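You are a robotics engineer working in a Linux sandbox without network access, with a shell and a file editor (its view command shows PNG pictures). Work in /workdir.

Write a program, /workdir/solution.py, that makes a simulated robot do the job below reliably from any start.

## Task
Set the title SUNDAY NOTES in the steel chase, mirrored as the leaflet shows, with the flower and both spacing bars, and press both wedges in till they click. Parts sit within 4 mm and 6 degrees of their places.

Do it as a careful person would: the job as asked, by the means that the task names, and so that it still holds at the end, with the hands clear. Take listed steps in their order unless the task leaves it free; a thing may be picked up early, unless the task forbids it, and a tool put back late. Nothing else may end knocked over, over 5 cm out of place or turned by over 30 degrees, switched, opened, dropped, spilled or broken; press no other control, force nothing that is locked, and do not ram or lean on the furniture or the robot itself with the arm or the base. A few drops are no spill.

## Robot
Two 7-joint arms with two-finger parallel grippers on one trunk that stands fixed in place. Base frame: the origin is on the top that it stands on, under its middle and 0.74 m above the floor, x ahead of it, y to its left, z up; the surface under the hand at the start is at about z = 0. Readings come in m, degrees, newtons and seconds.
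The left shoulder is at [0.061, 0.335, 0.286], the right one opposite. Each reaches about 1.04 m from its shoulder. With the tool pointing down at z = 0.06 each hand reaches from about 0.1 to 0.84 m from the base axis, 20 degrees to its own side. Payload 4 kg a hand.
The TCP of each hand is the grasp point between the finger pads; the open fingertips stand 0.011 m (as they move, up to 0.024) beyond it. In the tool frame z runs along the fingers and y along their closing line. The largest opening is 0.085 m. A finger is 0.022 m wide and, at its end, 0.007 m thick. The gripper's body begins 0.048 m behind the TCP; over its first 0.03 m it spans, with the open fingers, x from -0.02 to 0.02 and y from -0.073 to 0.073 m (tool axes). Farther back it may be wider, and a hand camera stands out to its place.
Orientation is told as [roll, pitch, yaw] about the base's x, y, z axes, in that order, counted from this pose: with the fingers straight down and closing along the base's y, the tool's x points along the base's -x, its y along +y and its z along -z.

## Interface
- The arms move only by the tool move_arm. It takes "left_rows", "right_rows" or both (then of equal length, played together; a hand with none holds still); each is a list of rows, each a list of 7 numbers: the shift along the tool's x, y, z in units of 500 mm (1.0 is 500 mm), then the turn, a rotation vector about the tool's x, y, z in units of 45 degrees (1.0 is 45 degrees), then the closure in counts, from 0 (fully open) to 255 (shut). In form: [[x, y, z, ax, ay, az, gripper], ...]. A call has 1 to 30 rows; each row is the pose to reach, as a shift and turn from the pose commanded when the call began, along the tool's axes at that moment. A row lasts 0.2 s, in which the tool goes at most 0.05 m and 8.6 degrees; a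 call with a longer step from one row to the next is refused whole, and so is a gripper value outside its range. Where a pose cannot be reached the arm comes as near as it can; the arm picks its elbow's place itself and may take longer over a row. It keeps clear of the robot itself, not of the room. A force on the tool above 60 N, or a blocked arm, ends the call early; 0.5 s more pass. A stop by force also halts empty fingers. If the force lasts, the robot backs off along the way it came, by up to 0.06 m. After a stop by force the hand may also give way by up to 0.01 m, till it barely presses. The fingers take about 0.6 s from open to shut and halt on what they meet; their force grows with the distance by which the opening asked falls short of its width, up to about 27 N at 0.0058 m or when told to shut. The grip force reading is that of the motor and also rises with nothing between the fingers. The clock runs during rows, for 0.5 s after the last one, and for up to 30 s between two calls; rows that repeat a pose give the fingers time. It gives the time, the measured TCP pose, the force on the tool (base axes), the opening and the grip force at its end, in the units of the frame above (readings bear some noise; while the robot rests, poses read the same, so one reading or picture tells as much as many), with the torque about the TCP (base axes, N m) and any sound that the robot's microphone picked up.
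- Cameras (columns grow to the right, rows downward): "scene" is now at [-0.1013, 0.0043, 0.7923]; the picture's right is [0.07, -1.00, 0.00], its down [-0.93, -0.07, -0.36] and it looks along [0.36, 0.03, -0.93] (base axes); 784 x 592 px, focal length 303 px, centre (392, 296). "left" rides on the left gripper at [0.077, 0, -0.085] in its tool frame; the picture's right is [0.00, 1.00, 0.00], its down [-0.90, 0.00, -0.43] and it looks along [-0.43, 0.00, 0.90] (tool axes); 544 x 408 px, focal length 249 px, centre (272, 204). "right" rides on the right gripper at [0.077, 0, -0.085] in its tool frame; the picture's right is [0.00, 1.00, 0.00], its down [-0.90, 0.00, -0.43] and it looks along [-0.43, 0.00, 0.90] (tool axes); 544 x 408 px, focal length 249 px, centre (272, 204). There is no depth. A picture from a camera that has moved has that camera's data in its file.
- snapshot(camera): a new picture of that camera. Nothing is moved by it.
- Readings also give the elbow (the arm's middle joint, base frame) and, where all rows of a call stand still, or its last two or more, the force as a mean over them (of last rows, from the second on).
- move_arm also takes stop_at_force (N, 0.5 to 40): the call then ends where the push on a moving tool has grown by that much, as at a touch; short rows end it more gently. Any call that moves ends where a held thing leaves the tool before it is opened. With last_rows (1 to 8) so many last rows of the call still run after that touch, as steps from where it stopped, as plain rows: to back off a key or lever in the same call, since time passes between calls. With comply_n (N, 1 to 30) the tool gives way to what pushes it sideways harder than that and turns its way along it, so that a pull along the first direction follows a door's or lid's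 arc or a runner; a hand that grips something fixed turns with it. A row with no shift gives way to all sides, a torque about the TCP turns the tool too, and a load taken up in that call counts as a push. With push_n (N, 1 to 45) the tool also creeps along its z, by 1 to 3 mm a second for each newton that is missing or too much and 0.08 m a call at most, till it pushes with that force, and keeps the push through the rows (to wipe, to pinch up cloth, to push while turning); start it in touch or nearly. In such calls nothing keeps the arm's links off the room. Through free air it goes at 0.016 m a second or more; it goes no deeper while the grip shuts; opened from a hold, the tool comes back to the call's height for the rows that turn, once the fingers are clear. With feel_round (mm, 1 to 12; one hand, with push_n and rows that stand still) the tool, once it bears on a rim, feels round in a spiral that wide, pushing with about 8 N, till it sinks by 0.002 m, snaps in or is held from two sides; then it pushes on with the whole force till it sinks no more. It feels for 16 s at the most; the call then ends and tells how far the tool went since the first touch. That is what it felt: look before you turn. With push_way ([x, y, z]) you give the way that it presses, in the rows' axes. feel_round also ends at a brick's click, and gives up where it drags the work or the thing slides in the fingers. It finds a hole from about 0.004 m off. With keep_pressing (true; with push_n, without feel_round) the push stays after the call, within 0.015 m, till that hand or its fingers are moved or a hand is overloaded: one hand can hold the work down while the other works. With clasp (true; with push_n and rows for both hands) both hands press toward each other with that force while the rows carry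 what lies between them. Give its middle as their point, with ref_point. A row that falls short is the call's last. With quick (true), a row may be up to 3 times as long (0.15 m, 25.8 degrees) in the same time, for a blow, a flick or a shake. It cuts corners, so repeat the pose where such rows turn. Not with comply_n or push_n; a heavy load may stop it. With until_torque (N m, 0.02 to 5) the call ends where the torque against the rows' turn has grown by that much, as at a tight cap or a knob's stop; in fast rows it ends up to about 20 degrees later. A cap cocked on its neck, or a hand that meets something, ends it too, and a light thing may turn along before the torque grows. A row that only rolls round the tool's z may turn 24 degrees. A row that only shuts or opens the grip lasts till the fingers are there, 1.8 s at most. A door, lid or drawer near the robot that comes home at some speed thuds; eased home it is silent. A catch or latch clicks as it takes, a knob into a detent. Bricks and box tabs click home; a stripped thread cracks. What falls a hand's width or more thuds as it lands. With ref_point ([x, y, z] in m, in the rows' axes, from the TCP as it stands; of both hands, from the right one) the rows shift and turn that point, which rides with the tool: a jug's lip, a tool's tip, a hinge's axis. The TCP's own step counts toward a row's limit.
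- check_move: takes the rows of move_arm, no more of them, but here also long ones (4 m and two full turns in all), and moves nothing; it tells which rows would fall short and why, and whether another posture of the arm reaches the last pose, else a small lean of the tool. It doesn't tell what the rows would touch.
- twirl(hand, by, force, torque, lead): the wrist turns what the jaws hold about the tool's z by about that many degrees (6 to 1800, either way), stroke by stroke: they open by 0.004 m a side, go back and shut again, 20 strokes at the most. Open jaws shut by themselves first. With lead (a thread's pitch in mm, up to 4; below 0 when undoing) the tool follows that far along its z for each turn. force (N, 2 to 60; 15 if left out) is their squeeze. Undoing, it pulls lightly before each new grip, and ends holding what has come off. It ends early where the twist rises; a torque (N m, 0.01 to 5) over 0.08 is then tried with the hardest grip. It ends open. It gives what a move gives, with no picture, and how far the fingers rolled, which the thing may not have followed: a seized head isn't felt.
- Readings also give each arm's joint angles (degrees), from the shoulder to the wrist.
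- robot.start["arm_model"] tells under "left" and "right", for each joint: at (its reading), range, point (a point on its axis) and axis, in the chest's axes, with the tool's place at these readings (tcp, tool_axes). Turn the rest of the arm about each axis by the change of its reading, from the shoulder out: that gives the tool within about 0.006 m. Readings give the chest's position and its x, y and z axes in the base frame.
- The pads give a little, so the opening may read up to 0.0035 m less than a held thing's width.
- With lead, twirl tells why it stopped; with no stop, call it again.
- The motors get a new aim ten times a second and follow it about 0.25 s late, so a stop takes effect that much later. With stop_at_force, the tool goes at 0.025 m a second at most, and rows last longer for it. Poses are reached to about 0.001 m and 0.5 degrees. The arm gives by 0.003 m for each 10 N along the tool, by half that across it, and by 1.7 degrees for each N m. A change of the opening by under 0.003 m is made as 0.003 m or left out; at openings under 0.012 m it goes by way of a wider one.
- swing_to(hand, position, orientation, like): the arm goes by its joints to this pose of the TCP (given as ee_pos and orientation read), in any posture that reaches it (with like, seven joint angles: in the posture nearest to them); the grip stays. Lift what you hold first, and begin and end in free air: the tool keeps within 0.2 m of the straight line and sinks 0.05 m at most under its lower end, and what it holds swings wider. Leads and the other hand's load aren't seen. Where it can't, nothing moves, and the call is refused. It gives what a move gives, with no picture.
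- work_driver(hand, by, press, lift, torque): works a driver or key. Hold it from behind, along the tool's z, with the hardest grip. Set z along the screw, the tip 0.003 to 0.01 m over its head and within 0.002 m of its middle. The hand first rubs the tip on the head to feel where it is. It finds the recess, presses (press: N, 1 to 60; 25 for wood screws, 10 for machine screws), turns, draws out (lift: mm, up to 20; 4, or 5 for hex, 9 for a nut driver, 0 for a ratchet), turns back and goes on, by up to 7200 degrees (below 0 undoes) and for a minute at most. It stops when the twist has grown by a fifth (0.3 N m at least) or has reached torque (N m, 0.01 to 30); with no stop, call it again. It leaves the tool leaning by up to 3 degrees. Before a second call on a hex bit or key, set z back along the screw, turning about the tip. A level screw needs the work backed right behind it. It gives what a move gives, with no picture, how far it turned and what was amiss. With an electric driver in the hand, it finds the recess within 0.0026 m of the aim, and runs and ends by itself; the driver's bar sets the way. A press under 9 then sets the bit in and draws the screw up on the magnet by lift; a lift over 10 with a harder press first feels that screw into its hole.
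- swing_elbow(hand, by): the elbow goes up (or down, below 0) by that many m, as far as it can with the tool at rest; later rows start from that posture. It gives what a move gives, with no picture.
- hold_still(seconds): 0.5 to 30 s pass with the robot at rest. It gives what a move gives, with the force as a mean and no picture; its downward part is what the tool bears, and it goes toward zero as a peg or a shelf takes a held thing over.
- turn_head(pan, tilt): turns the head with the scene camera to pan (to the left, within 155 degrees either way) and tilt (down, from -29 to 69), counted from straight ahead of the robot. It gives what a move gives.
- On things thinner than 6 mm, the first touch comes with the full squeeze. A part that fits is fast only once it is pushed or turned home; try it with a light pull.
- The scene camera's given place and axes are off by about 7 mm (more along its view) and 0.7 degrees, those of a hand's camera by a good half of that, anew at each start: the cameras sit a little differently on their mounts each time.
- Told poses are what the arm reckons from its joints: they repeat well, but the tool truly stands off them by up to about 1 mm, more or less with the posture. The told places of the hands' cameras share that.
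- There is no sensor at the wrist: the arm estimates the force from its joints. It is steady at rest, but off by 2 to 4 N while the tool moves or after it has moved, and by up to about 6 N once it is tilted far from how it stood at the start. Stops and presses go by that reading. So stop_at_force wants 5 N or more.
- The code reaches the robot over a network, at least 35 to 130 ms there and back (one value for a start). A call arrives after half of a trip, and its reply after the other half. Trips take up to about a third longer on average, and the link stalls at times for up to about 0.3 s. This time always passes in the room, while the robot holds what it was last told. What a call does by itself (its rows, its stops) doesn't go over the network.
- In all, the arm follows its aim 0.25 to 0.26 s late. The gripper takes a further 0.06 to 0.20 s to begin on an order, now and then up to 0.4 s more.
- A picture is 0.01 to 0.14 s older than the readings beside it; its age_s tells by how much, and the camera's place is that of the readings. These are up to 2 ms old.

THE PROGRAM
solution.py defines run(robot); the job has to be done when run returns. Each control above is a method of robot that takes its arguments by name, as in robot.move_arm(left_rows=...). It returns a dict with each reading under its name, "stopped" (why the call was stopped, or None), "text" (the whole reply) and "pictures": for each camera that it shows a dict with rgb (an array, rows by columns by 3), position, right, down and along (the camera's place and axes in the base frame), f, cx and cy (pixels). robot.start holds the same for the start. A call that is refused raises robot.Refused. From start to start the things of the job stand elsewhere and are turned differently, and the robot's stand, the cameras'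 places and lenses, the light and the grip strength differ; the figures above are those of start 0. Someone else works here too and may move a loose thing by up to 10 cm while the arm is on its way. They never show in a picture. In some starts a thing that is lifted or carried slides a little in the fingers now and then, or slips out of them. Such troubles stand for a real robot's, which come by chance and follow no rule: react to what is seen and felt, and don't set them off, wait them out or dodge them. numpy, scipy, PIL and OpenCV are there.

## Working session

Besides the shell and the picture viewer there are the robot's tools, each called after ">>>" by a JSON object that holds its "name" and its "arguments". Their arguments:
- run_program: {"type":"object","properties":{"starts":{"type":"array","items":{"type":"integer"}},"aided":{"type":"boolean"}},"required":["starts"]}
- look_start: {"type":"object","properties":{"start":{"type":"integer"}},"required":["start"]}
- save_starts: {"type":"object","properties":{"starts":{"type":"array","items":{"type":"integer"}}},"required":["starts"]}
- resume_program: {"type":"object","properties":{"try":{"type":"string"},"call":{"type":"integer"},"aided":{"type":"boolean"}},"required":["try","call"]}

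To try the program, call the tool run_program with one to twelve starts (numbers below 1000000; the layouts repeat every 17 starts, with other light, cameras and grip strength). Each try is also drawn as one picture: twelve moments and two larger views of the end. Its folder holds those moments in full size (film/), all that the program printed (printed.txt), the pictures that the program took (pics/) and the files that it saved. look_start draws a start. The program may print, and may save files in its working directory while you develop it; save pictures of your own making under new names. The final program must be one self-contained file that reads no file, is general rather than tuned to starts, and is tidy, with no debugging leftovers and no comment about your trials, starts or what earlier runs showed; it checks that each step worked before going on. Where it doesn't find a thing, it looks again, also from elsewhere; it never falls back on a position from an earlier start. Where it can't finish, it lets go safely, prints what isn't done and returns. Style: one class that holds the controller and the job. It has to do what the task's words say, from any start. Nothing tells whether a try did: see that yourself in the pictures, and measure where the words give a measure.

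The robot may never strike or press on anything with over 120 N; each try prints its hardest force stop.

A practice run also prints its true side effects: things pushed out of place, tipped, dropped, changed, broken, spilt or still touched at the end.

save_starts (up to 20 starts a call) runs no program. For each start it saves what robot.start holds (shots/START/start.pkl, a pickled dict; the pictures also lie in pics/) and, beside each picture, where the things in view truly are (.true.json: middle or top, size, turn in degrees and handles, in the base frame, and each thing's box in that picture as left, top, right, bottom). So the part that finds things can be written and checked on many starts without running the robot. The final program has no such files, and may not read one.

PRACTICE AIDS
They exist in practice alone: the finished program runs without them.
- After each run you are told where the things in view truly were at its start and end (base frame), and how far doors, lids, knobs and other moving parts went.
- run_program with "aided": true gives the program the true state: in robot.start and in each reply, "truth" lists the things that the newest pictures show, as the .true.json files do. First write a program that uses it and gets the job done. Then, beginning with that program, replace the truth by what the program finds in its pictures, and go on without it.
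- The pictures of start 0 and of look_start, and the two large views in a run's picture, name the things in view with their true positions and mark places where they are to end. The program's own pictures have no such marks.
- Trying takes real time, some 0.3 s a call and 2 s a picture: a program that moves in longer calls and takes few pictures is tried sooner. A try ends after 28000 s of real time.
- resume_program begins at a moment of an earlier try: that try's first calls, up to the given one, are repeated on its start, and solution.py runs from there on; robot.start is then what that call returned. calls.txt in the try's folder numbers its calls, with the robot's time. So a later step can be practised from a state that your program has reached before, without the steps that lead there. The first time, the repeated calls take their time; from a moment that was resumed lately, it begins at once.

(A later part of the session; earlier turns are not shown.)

>>> {"name": "run_program", "arguments": {"starts": [10]}}

```text
start 10: the program ran to its end; ended at 119 s after 105 calls; force stops 0; side effects: none; picture: runs/004_start10/film.png
truly, at the start (base frame, m): letter s block middle [0.149, -0.142, 0.012], turned -26.0 degrees; letter u block middle [0.118, 0.257, 0.012], turned 32.0 degrees; letter n block middle [0.174, 0.077, 0.012], turned -8.0 degrees; letter d block middle [0.476, 0.138, 0.012], turned 57.0 degrees; letter a block middle [0.39, 0.379, 0.016], turned 138.0 degrees; letter y block middle [0.432, -0.136, 0.012], turned -82.0 degrees; spacing bar middle [0.416, 0.245, 0.007], turned -87.0 degrees; letter n block middle [0.423, 0.102, 0.012], turned 173.0 degrees; letter o block middle [0.293, -0.335, 0.017], turned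 -89.0 degrees; letter t block middle [0.5, -0.138, 0.012], turned -66.0 degrees; letter e block middle [0.32, 0.357, 0.017], turned 127.0 degrees; letter s block middle [0.354, -0.118, 0.012], turned 36.0 degrees; flower block middle [0.173, -0.015, 0.012], turned 84.0 degrees; spacing bar middle [0.521, -0.267, 0.007], turned 140.0 degrees; locking wedge middle [0.519, 0.277, 0.009], turned -144.0 degrees; locking wedge middle [0.444, 0.019, 0.009], turned -18.0 degrees
truly, at the end (base frame, m): letter s block middle [0.149, -0.142, 0.012], turned -26.0 degrees; letter u block middle [0.118, 0.257, 0.012], turned 32.0 degrees; letter n block middle [0.174, 0.077, 0.012], turned -8.0 degrees; letter d block middle [0.476, 0.138, 0.012], turned 57.0 degrees; letter a block middle [0.39, 0.379, 0.016], turned 138.0 degrees; letter y block middle [0.432, -0.136, 0.012], turned -82.0 degrees; spacing bar middle [0.416, 0.245, 0.007], turned -87.0 degrees; letter n block middle [0.423, 0.102, 0.012], turned 173.0 degrees; letter o block middle [0.293, -0.335, 0.017], turned -89.0 degrees; letter t block middle [0.5, -0.138, 0.012], turned -66.0 degrees; letter e block middle [0.32, 0.357, 0.017], turned 127.0 degrees; letter s block middle [0.354, -0.118, 0.012], turned 36.0 degrees; flower block middle [0.173, -0.015, 0.012], turned 84.0 degrees; spacing bar middle [0.521, -0.267, 0.007], turned 140.0 degrees; locking wedge middle [0.519, 0.277, 0.009], turned -144.0 degrees; locking wedge middle [0.444, 0.019, 0.009], turned -18.0 degrees
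, -91.3, 97.9, 61.6, 91.7, 94.3]
letter s block right [-0.0001  0.0005 -0.0002] [-5.3, 80.0, -94.1, 105.5, 70.0, 96.0, 118.5]
flower block right [-0.0006 -0.0002 -0.0007] [8.0, 77.6, -89.7, 113.5, 61.3, 74.8, 62.1]
flower block right [0.0008 0.0002 0.0004] [21.0, 76.0, -91.7, 112.5, 66.3, 85.9, 87.4]
locking wedge right [-0.0002  0.     -0.0008] [8.8, 83.0, -87.9, 61.8, 64.0, 97.9, 107.9]
locking wedge right [0.0002 0.0009 0.0007] [24.7, 67.1, -69.7, 102.4, 90.2, 89.6, 38.8]
locking wedge right [-0.0004  0.     -0.    ] [23.9, 70.9, -71.2, 78.2, 73.6, 95.2, 20.6]
locking wedge right [ 0.001  -0.0007  0.001 ] [15.4, 70.1, -72.1, 75.9, 63.7, 88.2, -13.7]
locking wedge right [-0.0008  0.0005 -0.0005] [3.6, 69.7, -81.5, 112.5, 94.6, 74.4, 89.3]
locking wedge right [ 0.0002  0.0005 -0.0003] [-9.0, 76.3, -87.8, 109.7, 87.9, 65.8, 149.4]
locking wedge right [-0.0003  0.0001  0.0002] [6.8, 70.9, -78.7, 86.7, 69.7, 80.2, 90.3]
fingers right [-0.0003 -0.0008 -0.0005] [-36.8, 61.0, -94.0, 135.9, 66.9, 72.5, 83.3]
60 0.0653 0.0 [ 0.3107 -0.2606  0.095 ]
120 0.0452 0.0 [ 0.3107 -0.2607  0.0949]
150 0.0352 0.1 [ 0.3107 -0.2607  0.0949]
170 0.0283 0.1 [ 0.3107 -0.2607  0.0949]
200 0.0185 0.0 [ 0.3103 -0.2606  0.0952]
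255 0.0 32.6 [ 0.3103 -0.2607  0.0952]
0 0.0848 0.0 [ 0.3103 -0.2607  0.0951]
letter u block left [0.0462 0.0907 0.0704] [-69.5, 33.3, -89.7, 140.6, 33.1, 58.7, 133.7]
letter d block left [ 0.0001 -0.0006  0.0005] [-6.1, 65.0, -57.0, 73.8, 38.3, 81.5, 130.6]
letter a block left [0.0003 0.0003 0.0002] [-40.0, 56.3, -59.0, 100.0, 43.1, 74.6, 144.5]
letter n block left [-0.0009 -0.0006  0.0005] [-3.4, 62.5, -57.7, 82.4, 36.9, 76.1, 122.8]
letter e block left [ 0.001   0.0006 -0.001 ] [-42.7, 52.2, -61.2, 114.1, 42.9, 66.9, 137.4]
locking wedge left [-0.0005 -0.0004 -0.0007] [-18.7, 65.9, -55.5, 70.5, 41.3, 85.6, 145.2]
chase left [-0.0011  0.0003  0.0001] [7.9, 59.0, -60.2, 89.0, 29.0, 71.8, 109.1]
chase left [0.0005 0.0002 0.0005] [12.2, 38.3, -48.1, 111.4, 26.3, 42.4, 62.1]
chase left [-0.0002 -0.0002 -0.0005] [35.2, 33.0, -26.9, 110.8, 21.9, 41.1, 14.9]
chase left [-0.0001  0.     -0.0002] [57.4, 32.9, -28.7, 126.0, 67.4, 44.2, 39.9]
chase left [-0.0006  0.0005 -0.    ] [15.0, 55.9, -68.3, 98.6, 47.7, 73.1, 128.0]
chase left [ 0.0004 -0.0007 -0.0002] [9.4, 58.1, -77.7, 111.1, 62.7, 69.0, 158.4]
mast left [ 0.0944  0.0112 -0.0788] [0.1, 66.1, -129.0, 103.8, 53.6, 117.1, 175.4]
mast left [-0.0136 -0.0508 -0.1148] [0.0, 66.2, -129.1, 103.3, 53.4, 117.3, 175.7]
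```

```bash
cd /workdir; cat runs/*_start10/printed.txt
```

```text
chase right [-0.0012  0.0005 -0.0008] [18.4, 50.1, -37.7, 87.8, 9.7, 66.9, 125.7]
chase right [ 0.0006  0.0008 -0.    ] [34.6, 32.5, -29.7, 110.1, 22.7, 43.2, 102.7]
chase right [ 0.     -0.0008  0.0006] [27.5, 43.1, -42.0, 97.3, 27.9, 61.6, 145.2]
chase right [-0.0006  0.0007 -0.0004] [17.1, 45.2, -58.7, 109.9, 48.6, 54.2, 170.3]
chase right [ 0.0006 -0.0005 -0.0001] [29.6, 72.6, -89.7, 95.2, 71.1, 108.0, 175.4]
chase right [-0.0011 -0.0001  0.0007] [3.9, 71.6, -95.9, 129.1, 86.5, 78.8, 104.7]
chase right [0.0008 0.0002 0.0001] [33.7, 57.8, -74.0, 123.6, 82.2, 82.5, 28.6]
chase right [ 0.0003 -0.      0.0001] [1.3, 65.9, -86.7, 109.8, 63.2, 70.1, 27.9]
chase right [-0.0002  0.0004  0.0002] [13.0, 56.4, -74.1, 108.4, 60.8, 67.1, -20.6]
chase right [-0.0004 -0.001  -0.0006] [3.3, 37.3, -69.8, 131.4, 76.9, 36.4, -68.2]
chase right [-0.0001  0.0009 -0.0005] [23.9, 58.3, -71.3, 102.1, 61.0, 77.7, 5.5]
letter s block right [-0.0003 -0.0001 -0.0002] [-8.4, 76.3, -93.7, 133.4, 60.8, 71.8, 58.6]
letter s block right [-0.      0.0004 -0.0005] [9.7, 73.2, -96.0, 134.8, 63.8, 80.3, 77.2]
letter n block right [-0.0001  0.0001  0.0005] [19.6, 78.9, -88.1, 97.9, 61.0, 77.7, 65.6]
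letter y block right [ 0.     -0.0004 -0.    ] [-12.8, 82.2, -89.9, 83.3, 62.9, 97.3, 108.2]
letter o block right [-0.0002  0.0003  0.0006] [-45.9, 80.9, -95.4, 119.2, 60.2, 95.8, 105.3]
letter t block right [ 0.      0.0005 -0.0006] [-8.7, 83.0, -89.1, 67.3, 66.0, 102.2, 119.4]
letter s block right [ 0.0001 -0.0002  0.0007] [-12.4, 81.4, -91.3, 97.9, 61.6, 91.7, 94.3]
letter s block right [-0.0001  0.0005 -0.0002] [-5.3, 80.0, -94.1, 105.5, 70.0, 96.0, 118.5]
flower block right [-0.0006 -0.0002 -0.0007] [8.0, 77.6, -89.7, 113.5, 61.3, 74.8, 62.1]
flower block right [0.0008 0.0002 0.0004] [21.0, 76.0, -91.7, 112.5, 66.3, 85.9, 87.4]
locking wedge right [-0.0002  0.     -0.0008] [8.8, 83.0, -87.9, 61.8, 64.0, 97.9, 107.9]
locking wedge right [0.0002 0.0009 0.0007] [24.7, 67.1, -69.7, 102.4, 90.2, 89.6, 38.8]
locking wedge right [-0.0004  0.     -0.    ] [23.9, 70.9, -71.2, 78.2, 73.6, 95.2, 20.6]
locking wedge right [ 0.001  -0.0007  0.001 ] [15.4, 70.1, -72.1, 75.9, 63.7, 88.2, -13.7]
locking wedge right [-0.0008  0.0005 -0.0005] [3.6, 69.7, -81.5, 112.5, 94.6, 74.4, 89.3]
locking wedge right [ 0.0002  0.0005 -0.0003] [-9.0, 76.3, -87.8, 109.7, 87.9, 65.8, 149.4]
locking wedge right [-0.0003  0.0001  0.0002] [6.8, 70.9, -78.7, 86.7, 69.7, 80.2, 90.3]
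fingers right [-0.0003 -0.0008 -0.0005] [-36.8, 61.0, -94.0, 135.9, 66.9, 72.5, 83.3]
60 0.0653 0.0 [ 0.3107 -0.2606  0.095 ]
120 0.0452 0.0 [ 0.3107 -0.2607  0.0949]
150 0.0352 0.1 [ 0.3107 -0.2607  0.0949]
170 0.0283 0.1 [ 0.3107 -0.2607  0.0949]
200 0.0185 0.0 [ 0.3103 -0.2606  0.0952]
255 0.0 32.6 [ 0.3103 -0.2607  0.0952]
0 0.0848 0.0 [ 0.3103 -0.2607  0.0951]
letter u block left [0.0462 0.0907 0.0704] [-69.5, 33.3, -89.7, 140.6, 33.1, 58.7, 133.7]
letter d block left [ 0.0001 -0.0006  0.0005] [-6.1, 65.0, -57.0, 73.8, 38.3, 81.5, 130.6]
letter a block left [0.0003 0.0003 0.0002] [-40.0, 56.3, -59.0, 100.0, 43.1, 74.6, 144.5]
letter n block left [-0.0009 -0.0006  0.0005] [-3.4, 62.5, -57.7, 82.4, 36.9, 76.1, 122.8]
letter e block left [ 0.001   0.0006 -0.001 ] [-42.7, 52.2, -61.2, 114.1, 42.9, 66.9, 137.4]
locking wedge left [-0.0005 -0.0004 -0.0007] [-18.7, 65.9, -55.5, 70.5, 41.3, 85.6, 145.2]
chase left [-0.0011  0.0003  0.0001] [7.9, 59.0, -60.2, 89.0, 29.0, 71.8, 109.1]
chase left [0.0005 0.0002 0.0005] [12.2, 38.3, -48.1, 111.4, 26.3, 42.4, 62.1]
chase left [-0.0002 -0.0002 -0.0005] [35.2, 33.0, -26.9, 110.8, 21.9, 41.1, 14.9]
chase left [-0.0001  0.     -0.0002] [57.4, 32.9, -28.7, 126.0, 67.4, 44.2, 39.9]
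chase left [-0.0006  0.0005 -0.    ] [15.0, 55.9, -68.3, 98.6, 47.7, 73.1, 128.0]
chase left [ 0.0004 -0.0007 -0.0002] [9.4, 58.1, -77.7, 111.1, 62.7, 69.0, 158.4]
mast left [ 0.0944  0.0112 -0.0788] [0.1, 66.1, -129.0, 103.8, 53.6, 117.1, 175.4]
mast left [-0.0136 -0.0508 -0.1148] [0.0, 66.2, -129.1, 103.3, 53.4, 117.3, 175.7]
```

```bash
cd /workdir; cat > dev/v2.py <<'E'
import pickle, numpy as np, cv2
L=pickle.load(open('runs/004_start10/log.pkl','rb'))
def grid(ims,cols):
    while len(ims)%cols: ims.append(np.zeros_like(ims[0]))
    return np.vstack([np.hstack(ims[i:i+cols]) for i in range(0,len(ims),cols)])[:,:,::-1]
w=[cv2.resize(l['pic']['rgb'][154:254,222:322][::-1,::-1],None,fx=4,fy=4,interpolation=cv2.INTER_CUBIC) for l in L if 'wedge' in l['tag']]
cv2.imwrite('dev/m1.png',grid(w,4))
w=[cv2.resize(l['pic']['rgb'][159:249,227:317][::-1,::-1],None,fx=4,fy=4,interpolation=cv2.INTER_CUBIC) for l in L if 'block' in l['tag']]
cv2.imwrite('dev/m2.png',grid(w,5))
w=[l['pic']['rgb'][::-1,::-1] for l in L if 'fingers' in l['tag'] or 'mast' in l['tag']]
cv2.imwrite('dev/m3.png',grid(w[:7]+w[-2:],3))
E
python3 dev/v2.py
```

```text
(no output)
```

View /workdir/dev/m1.png

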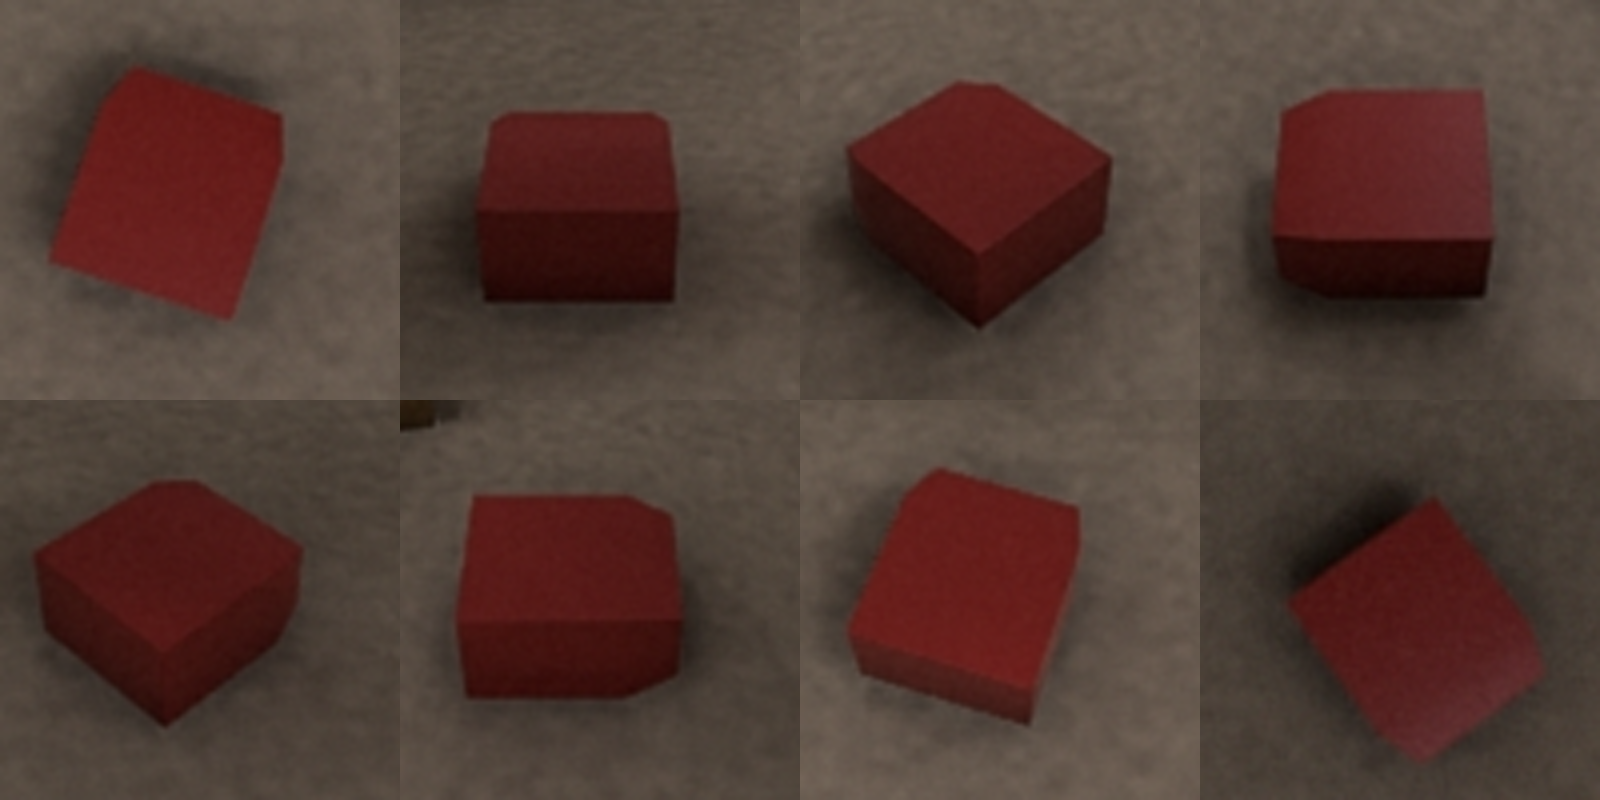

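View /workdir/dev/m2.png

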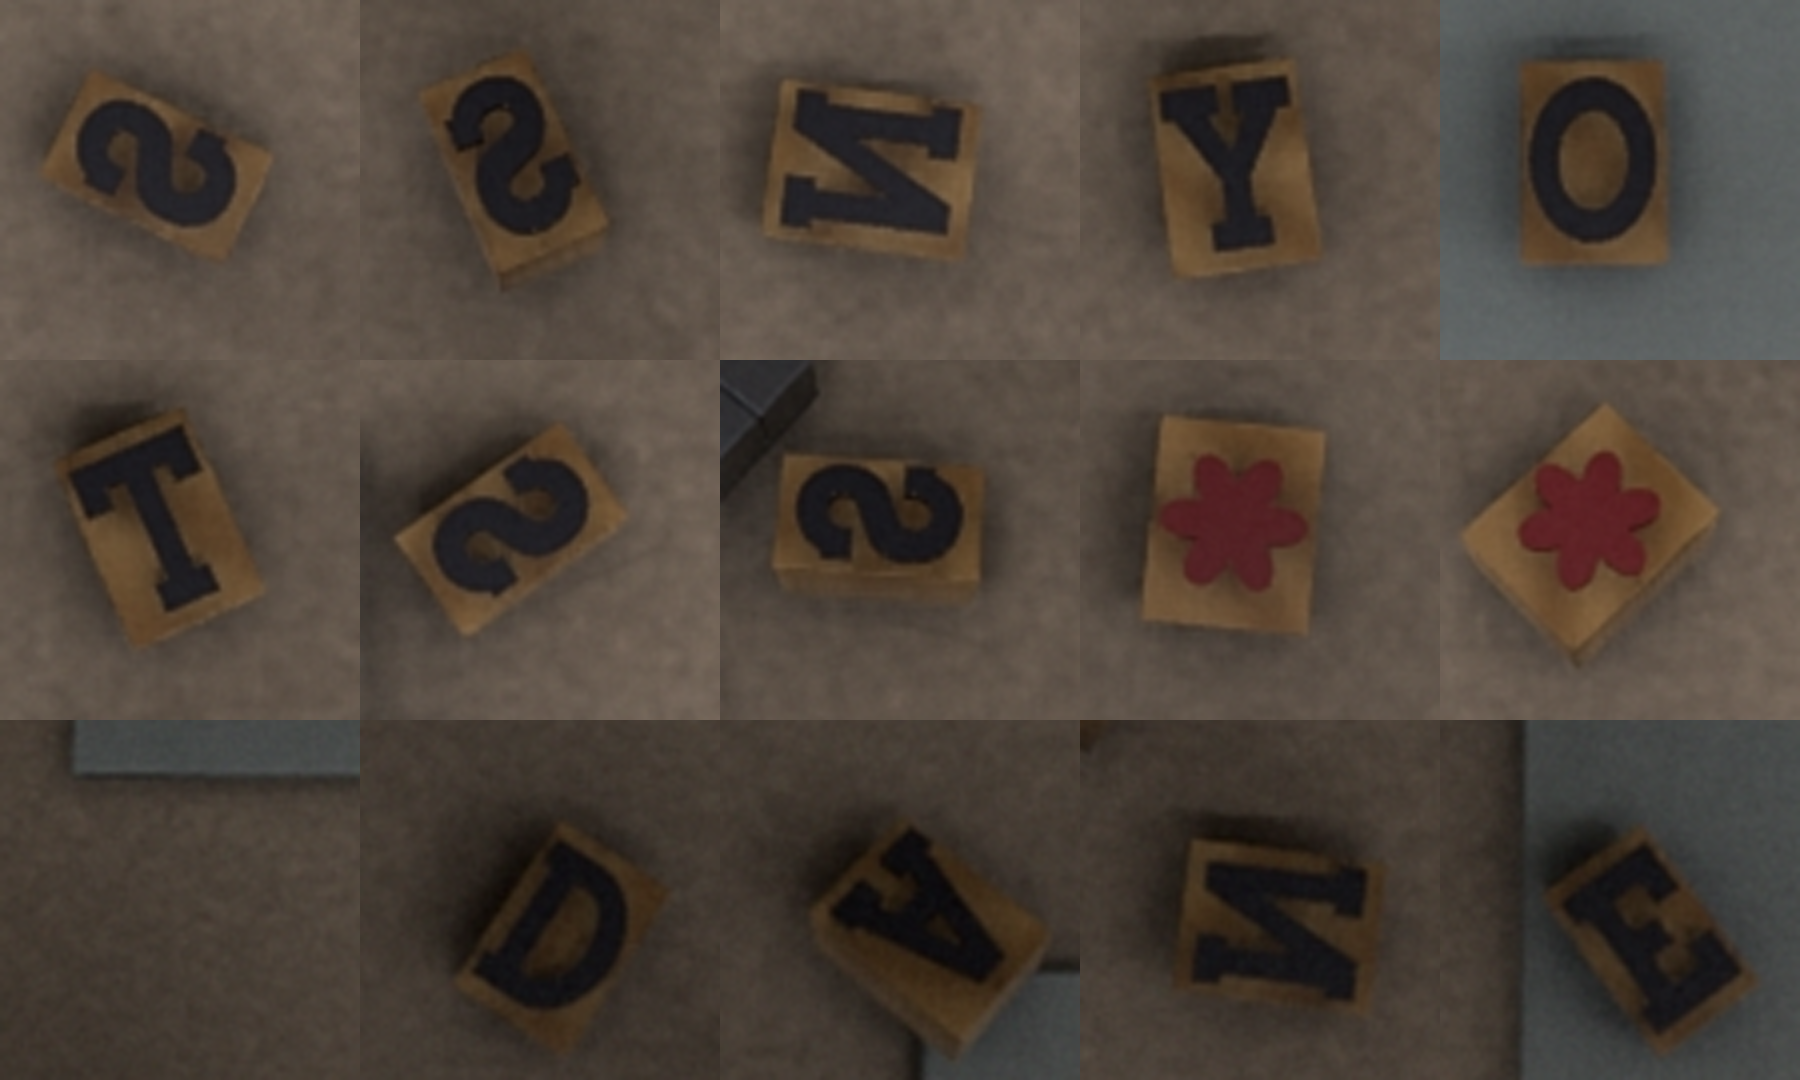

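View /workdir/dev/m3.png

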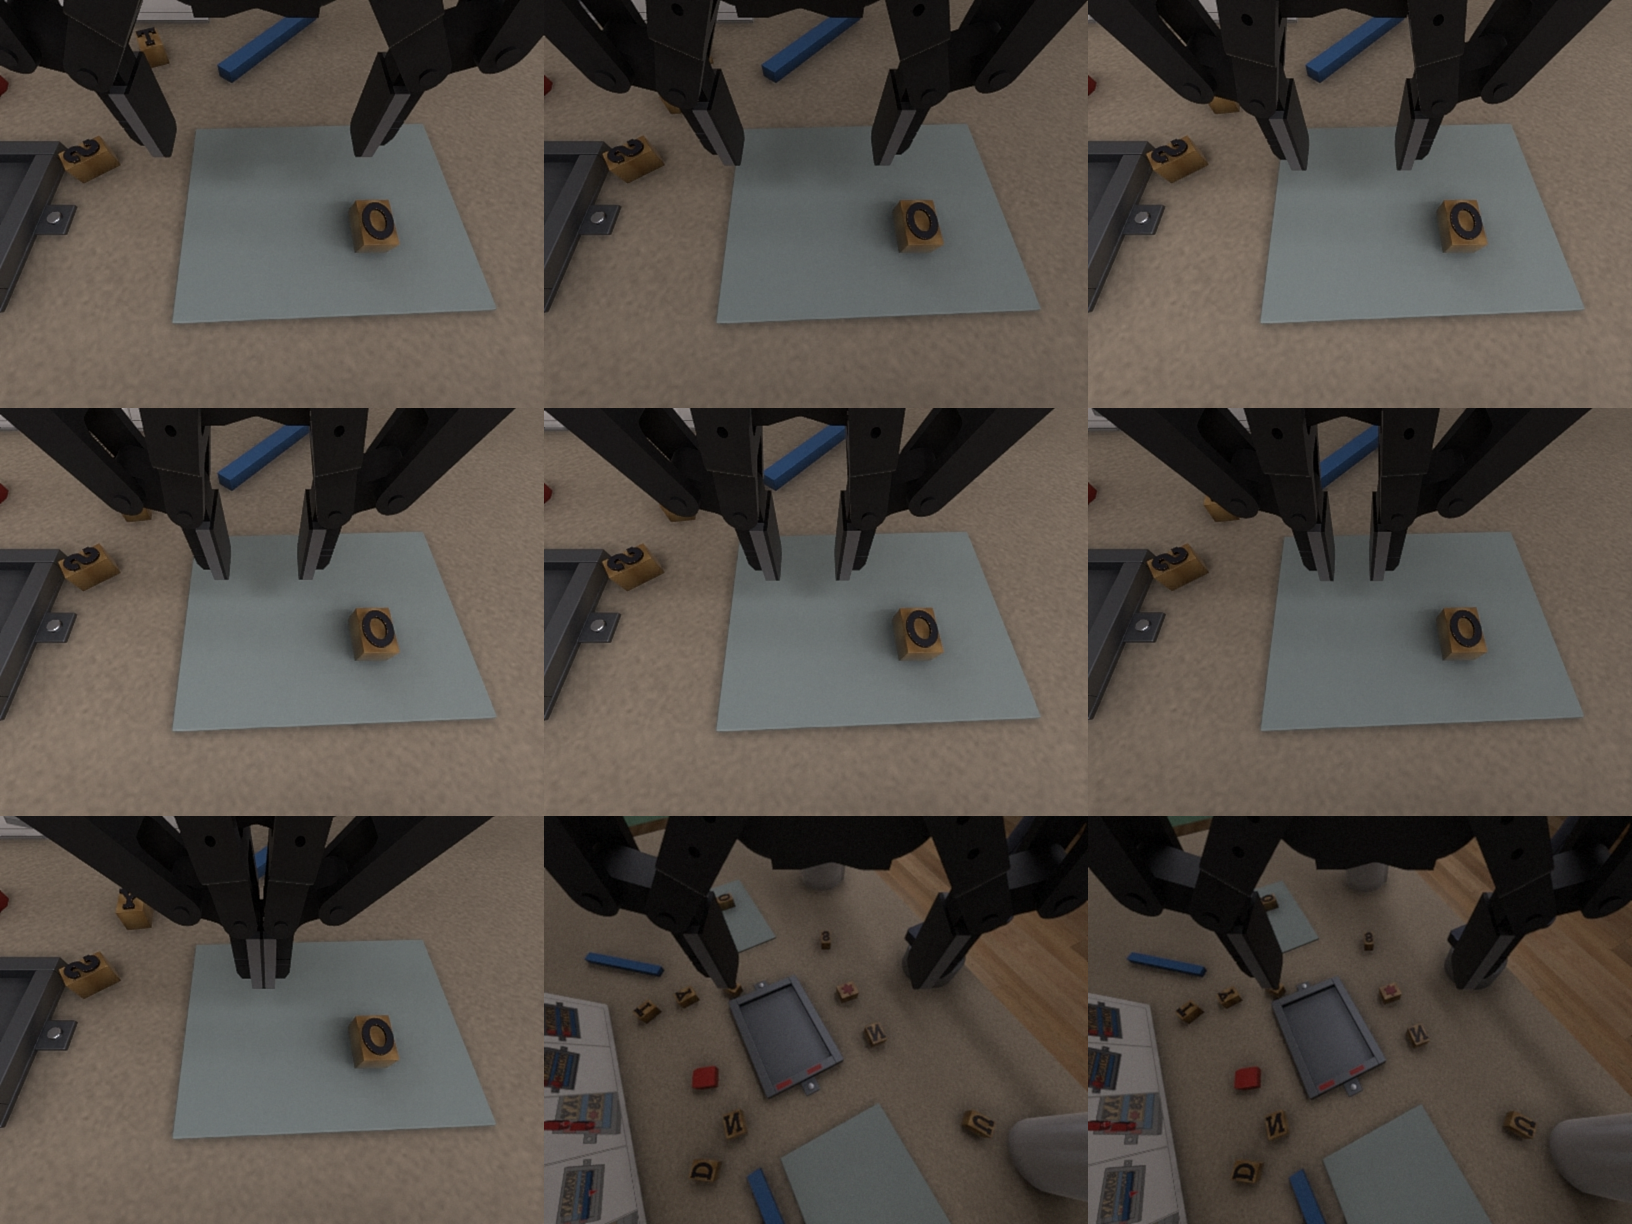

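```bash
cd /workdir; cat > dev/fitchase.py <<'E'
import pickle, numpy as np, cv2
from scipy.spatial.transform import Rotation as Rot
from scipy.optimize import least_squares
from scipy.ndimage import map_coordinates
L=pickle.load(open('runs/004_start10/log.pkl','rb'))
V=[l for l in L if l['tag']=='chase']
def cam(l,he):
    p=l['pic']; R=np.array([p['right'],p['down'],p['along']]).T
    u,_,vt=np.linalg.svd(R); R=u@vt
    return p['position']+R@he[:3], R@Rot.from_rotvec(he[3:6]).as_matrix()
names=['x','y','yaw','a','b','ao','bo','H','mx0','mx1','m1a','m1b','m2a','m2b','fl','fr','k']
x0=np.array([0.297,0.005,-np.pi/2+0.0,0.078,0.052,0.092,0.066,0.016,-0.089,-0.081,0.021,0.047,-0.031,-0.005,0,0,0]+[0]*12)
def edges(x):
    a,b,ao,bo,H,mx0,mx1,m1a,m1b,m2a,m2b=x[3:14]
    E=[]
    for (x0,x1,y0,y1) in ((-a,a,-b,b),(-ao,ao,-bo,bo),(mx0,mx1,m1a,m1b),(mx0,mx1,m2a,m2b)):
        c=[(x0,y0,H),(x1,y0,H),(x1,y1,H),(x0,y1,H)]
        for i in range(4): E.append((c[i],c[(i+1)%4]))
    return np.array(E)
def proj(x,l,P):
    he=x[17:23] if l['h']=='right' else x[23:29]
    c,R=cam(l,he)
    W=P@Rot.from_euler('z',x[2]).as_matrix().T+[x[0],x[1],0]
    Q=(W-c)@R; f=l['pic']['f']*(1+(x[15] if l['h']=='right' else x[14]))
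    n=Q[:,:2]/Q[:,2:]
    n=n*(1+x[16]*(n**2).sum(1,keepdims=True))
    return n*f+[l['pic']['cx']-0.5,l['pic']['cy']-0.5]
ei=np.concatenate([[i]*(24 if i<8 else 5) for i in range(16)]); et=np.concatenate([np.linspace(0.06,0.94,24) if i<8 else np.linspace(0.25,0.75,5) for i in range(16)])
def pts(x,dt=0):
    E=edges(x); return E[ei,0]+(E[ei,1]-E[ei,0])*(et+dt)[:,None]
def measure(x,l,rng):
    im=cv2.GaussianBlur(l['pic']['rgb'].astype(np.float32),(0,0),0.6)
    p=proj(x,l,pts(x)); t=proj(x,l,pts(x,0.01))-p; t/=np.linalg.norm(t,axis=1,keepdims=True); n=np.c_[-t[:,1],t[:,0]]
    s=np.arange(-rng-1,rng+1.01,0.25)
    prof=0
    for o in (-1.5,0,1.5):
        q=p[:,None]+n[:,None]*s[None,:,None]+t[:,None]*o
        prof=prof+np.stack([map_coordinates(im[...,c],[q[...,1],q[...,0]],order=1,mode='nearest') for c in range(3)],-1)/3
    d=prof[:,4:]-prof[:,:-4]; s=s[2:-2]
    g=np.linalg.norm(d,axis=2)
    chroma=np.abs(d[...,0]-d[...,2])*3
    g=np.where((ei>=4)[:,None],chroma+0.3*g,g)
    k=np.clip(g.argmax(1),1,len(s)-2); i=np.arange(len(k))
    den=g[i,k-1]-2*g[i,k]+g[i,k+1]; off=s[k]+0.25*np.clip(0.5*(g[i,k-1]-g[i,k+1])/np.minimum(den,-1e-6),-1,1)
    ok=(g[i,k]>5)&(p[:,0]>3)&(p[:,0]<540)&(p[:,1]>3)&(p[:,1]<404)&((p[:,1]<235)|((abs(p[:,0]-280)<80)&(p[:,1]<330)))
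    return p+n*off[:,None],n,ok
x=x0.copy()
def solve(free,rng,fs):
    global x
    M=[measure(x,l,rng) for l in V]
    def res(z):
        y=x.copy(); y[free]=z
        P=pts(y)
        return np.concatenate([((proj(y,l,P)-m[0])*m[1]).sum(1)[m[2]] for l,m in zip(V,M)])
    r=least_squares(res,x[free],loss='cauchy',f_scale=fs,x_scale=0.001)
    x[free]=r.x; print(rng,np.median(abs(r.fun)),len(r.fun))
he=list(range(17,29))
for rng in (14,10,8,6): solve([0,1,2]+he,rng,rng/3)
for rng in (5,4,3,2,2): solve(list(range(14))+he,rng,0.6)
print(dict(zip(names,np.round(x[:17],5)))); print(np.round(x[17:].reshape(2,6),4))
pickle.dump(x,open('dev/chasefit.pkl','wb'))
ims=[]
for l in V[:6]:
    im=cv2.resize(l['pic']['rgb'][:,:,::-1],None,fx=2,fy=2,interpolation=cv2.INTER_CUBIC)
    im=np.clip(im*1.8,0,255).astype(np.uint8)
    for p in proj(x,l,pts(x)): cv2.circle(im,tuple(np.round(p*2+0.5).astype(int)),1,(0,255,0),-1)
    ims.append(im[150:700,250:850])
cv2.imwrite('dev/m1.png',np.vstack([np.hstack(ims[:3]),np.hstack(ims[3:])]))
for l in V:
    m=measure(x,l,2); r=((proj(x,l,pts(x))-m[0])*m[1]).sum(1)
    print(l['h'],' '.join('%5.2f'%np.median(r[(ei==e)&m[2]]) if ((ei==e)&m[2]).sum()>2 else '  -  ' for e in range(16)))
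for rng in (2,2): solve(list(range(17))+he,rng,0.6)
print(dict(zip(names,np.round(x[:17],5)))); print(np.round(x[17:].reshape(2,6),4))
E
python3 dev/fitchase.py | sed 's/np.float64//g'
```

```text
14 1.2024090062741353 3338
10 0.8661090499265194 3528
8 0.8479087283739566 3526
6 0.7948917176635479 3523
5 0.34637725647086726 3514
4 0.3534058568041426 3500
3 0.34716628526894366 3485
2 0.3434863251289705 3463
2 0.3481263437694204 3462
{'x': (0.30481), 'y': (0.00067), 'yaw': (-1.56342), 'a': (0.07753), 'b': (0.05103), 'ao': (0.09101), 'bo': (0.06456), 'H': (0.01598), 'mx0': (-0.08881), 'mx1': (-0.08066), 'm1a': (0.02261), 'm1b': (0.04691), 'm2a': (-0.02801), 'm2b': (-0.00375), 'fl': (0.0), 'fr': (0.0), 'k': (0.0)}
[[-0.0038 -0.0018 -0.0007 -0.0035 -0.004  -0.0049]
 [ 0.0029  0.0057 -0.0044 -0.0081  0.0079 -0.0092]]
right -0.30  0.01  0.06 -0.15  0.22  0.42 -0.05  0.00   -     -     -     -   -0.50  0.22  0.55  0.25
right -0.52  0.32  0.43 -0.12 -0.03  0.21 -0.24 -0.35   -     -     -     -    0.24  0.14 -0.46 -0.34
right -0.13  0.06  0.04  0.02  0.33 -0.02 -0.47  1.80  0.15  0.11 -0.29 -0.28   -    0.26 -0.26 -0.44
right -0.27 -0.91  0.11  0.23 -0.00  0.06 -0.23  0.36 -0.40  0.26  0.05 -0.27 -0.08  0.11  0.60 -0.96
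right -0.09  0.02  0.08  0.11  0.37  0.35 -0.35 -0.38 -0.11   -     -     -   -0.07  0.16  0.20 -0.14
right  0.45  0.90 -0.60 -0.45  0.44  0.72 -0.99  0.06  0.94  0.97 -1.36 -1.00  0.77  0.98 -1.09 -1.07
right  0.26 -0.02  0.47  0.14 -0.29 -0.37 -0.42 -0.14  0.05   -     -     -    0.20  0.06 -0.78 -0.16
right -0.16  0.31  0.33 -0.41  0.14  0.03 -0.24  1.12  0.03  0.12 -0.31 -0.24 -0.36  0.18  0.08 -0.34
right -0.52  0.29  0.25 -0.93  0.19  0.26 -0.13  0.25 -0.19  0.17  0.14 -0.39 -0.11 -0.21  0.09  0.19
right -0.11  0.15  0.19  0.03  0.32  0.26 -0.31  2.50 -0.10 -0.15  0.12  0.11 -0.11 -0.02  0.22  0.13
right -0.33  0.26  0.55 -0.49  0.21 -0.12 -0.00 -0.30  0.20 -0.39 -0.15  0.36  0.27 -0.42 -0.26  0.30
left  0.40 -0.79  0.00  1.16  0.69 -0.56 -0.34  0.73  0.15   -     -     -    0.41 -1.15 -0.24  1.27
left -1.44 -0.34  1.76  0.51 -1.26 -0.34  1.23  2.04 -1.19 -0.23  0.78  0.15 -0.00 -0.01  1.00 -0.09
left -2.50 -1.40  2.50  0.54 -2.50 -0.67  2.50  0.35 -2.36 -0.06  2.36  0.06 -2.50 -0.08  2.50  0.02
left -0.16  0.15  0.73  0.13 -0.33 -0.19 -0.01  1.17  0.26  0.09  0.52 -0.18  0.29 -0.15 -0.52 -0.09
left  0.72 -1.90 -0.49  2.50  0.98 -2.11 -1.15  1.91  0.68 -2.50 -1.13  2.50  0.52 -2.50 -0.58  2.50
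left -0.43 -2.50  0.19  0.34  0.00 -2.50 -0.38 -1.04 -0.62   -    0.69  0.73 -0.86   -    1.00  2.50
2 0.33715242262501177 3462
2 0.33625919581899166 3459
{'x': (0.30483), 'y': (0.00066), 'yaw': (-1.5643), 'a': (0.078), 'b': (0.05139), 'ao': (0.09145), 'bo': (0.06496), 'H': (0.01624), 'mx0': (-0.08929), 'mx1': (-0.08113), 'm1a': (0.02274), 'm1b': (0.04716), 'm2a': (-0.0282), 'm2b': (-0.00378), 'fl': (-0.02859), 'fr': (-0.00298), 'k': (0.01191)}
[[-0.0038 -0.0015 -0.002  -0.0023 -0.004  -0.0042]
 [ 0.0032  0.0065 -0.0011 -0.0036  0.0066 -0.0078]]
```

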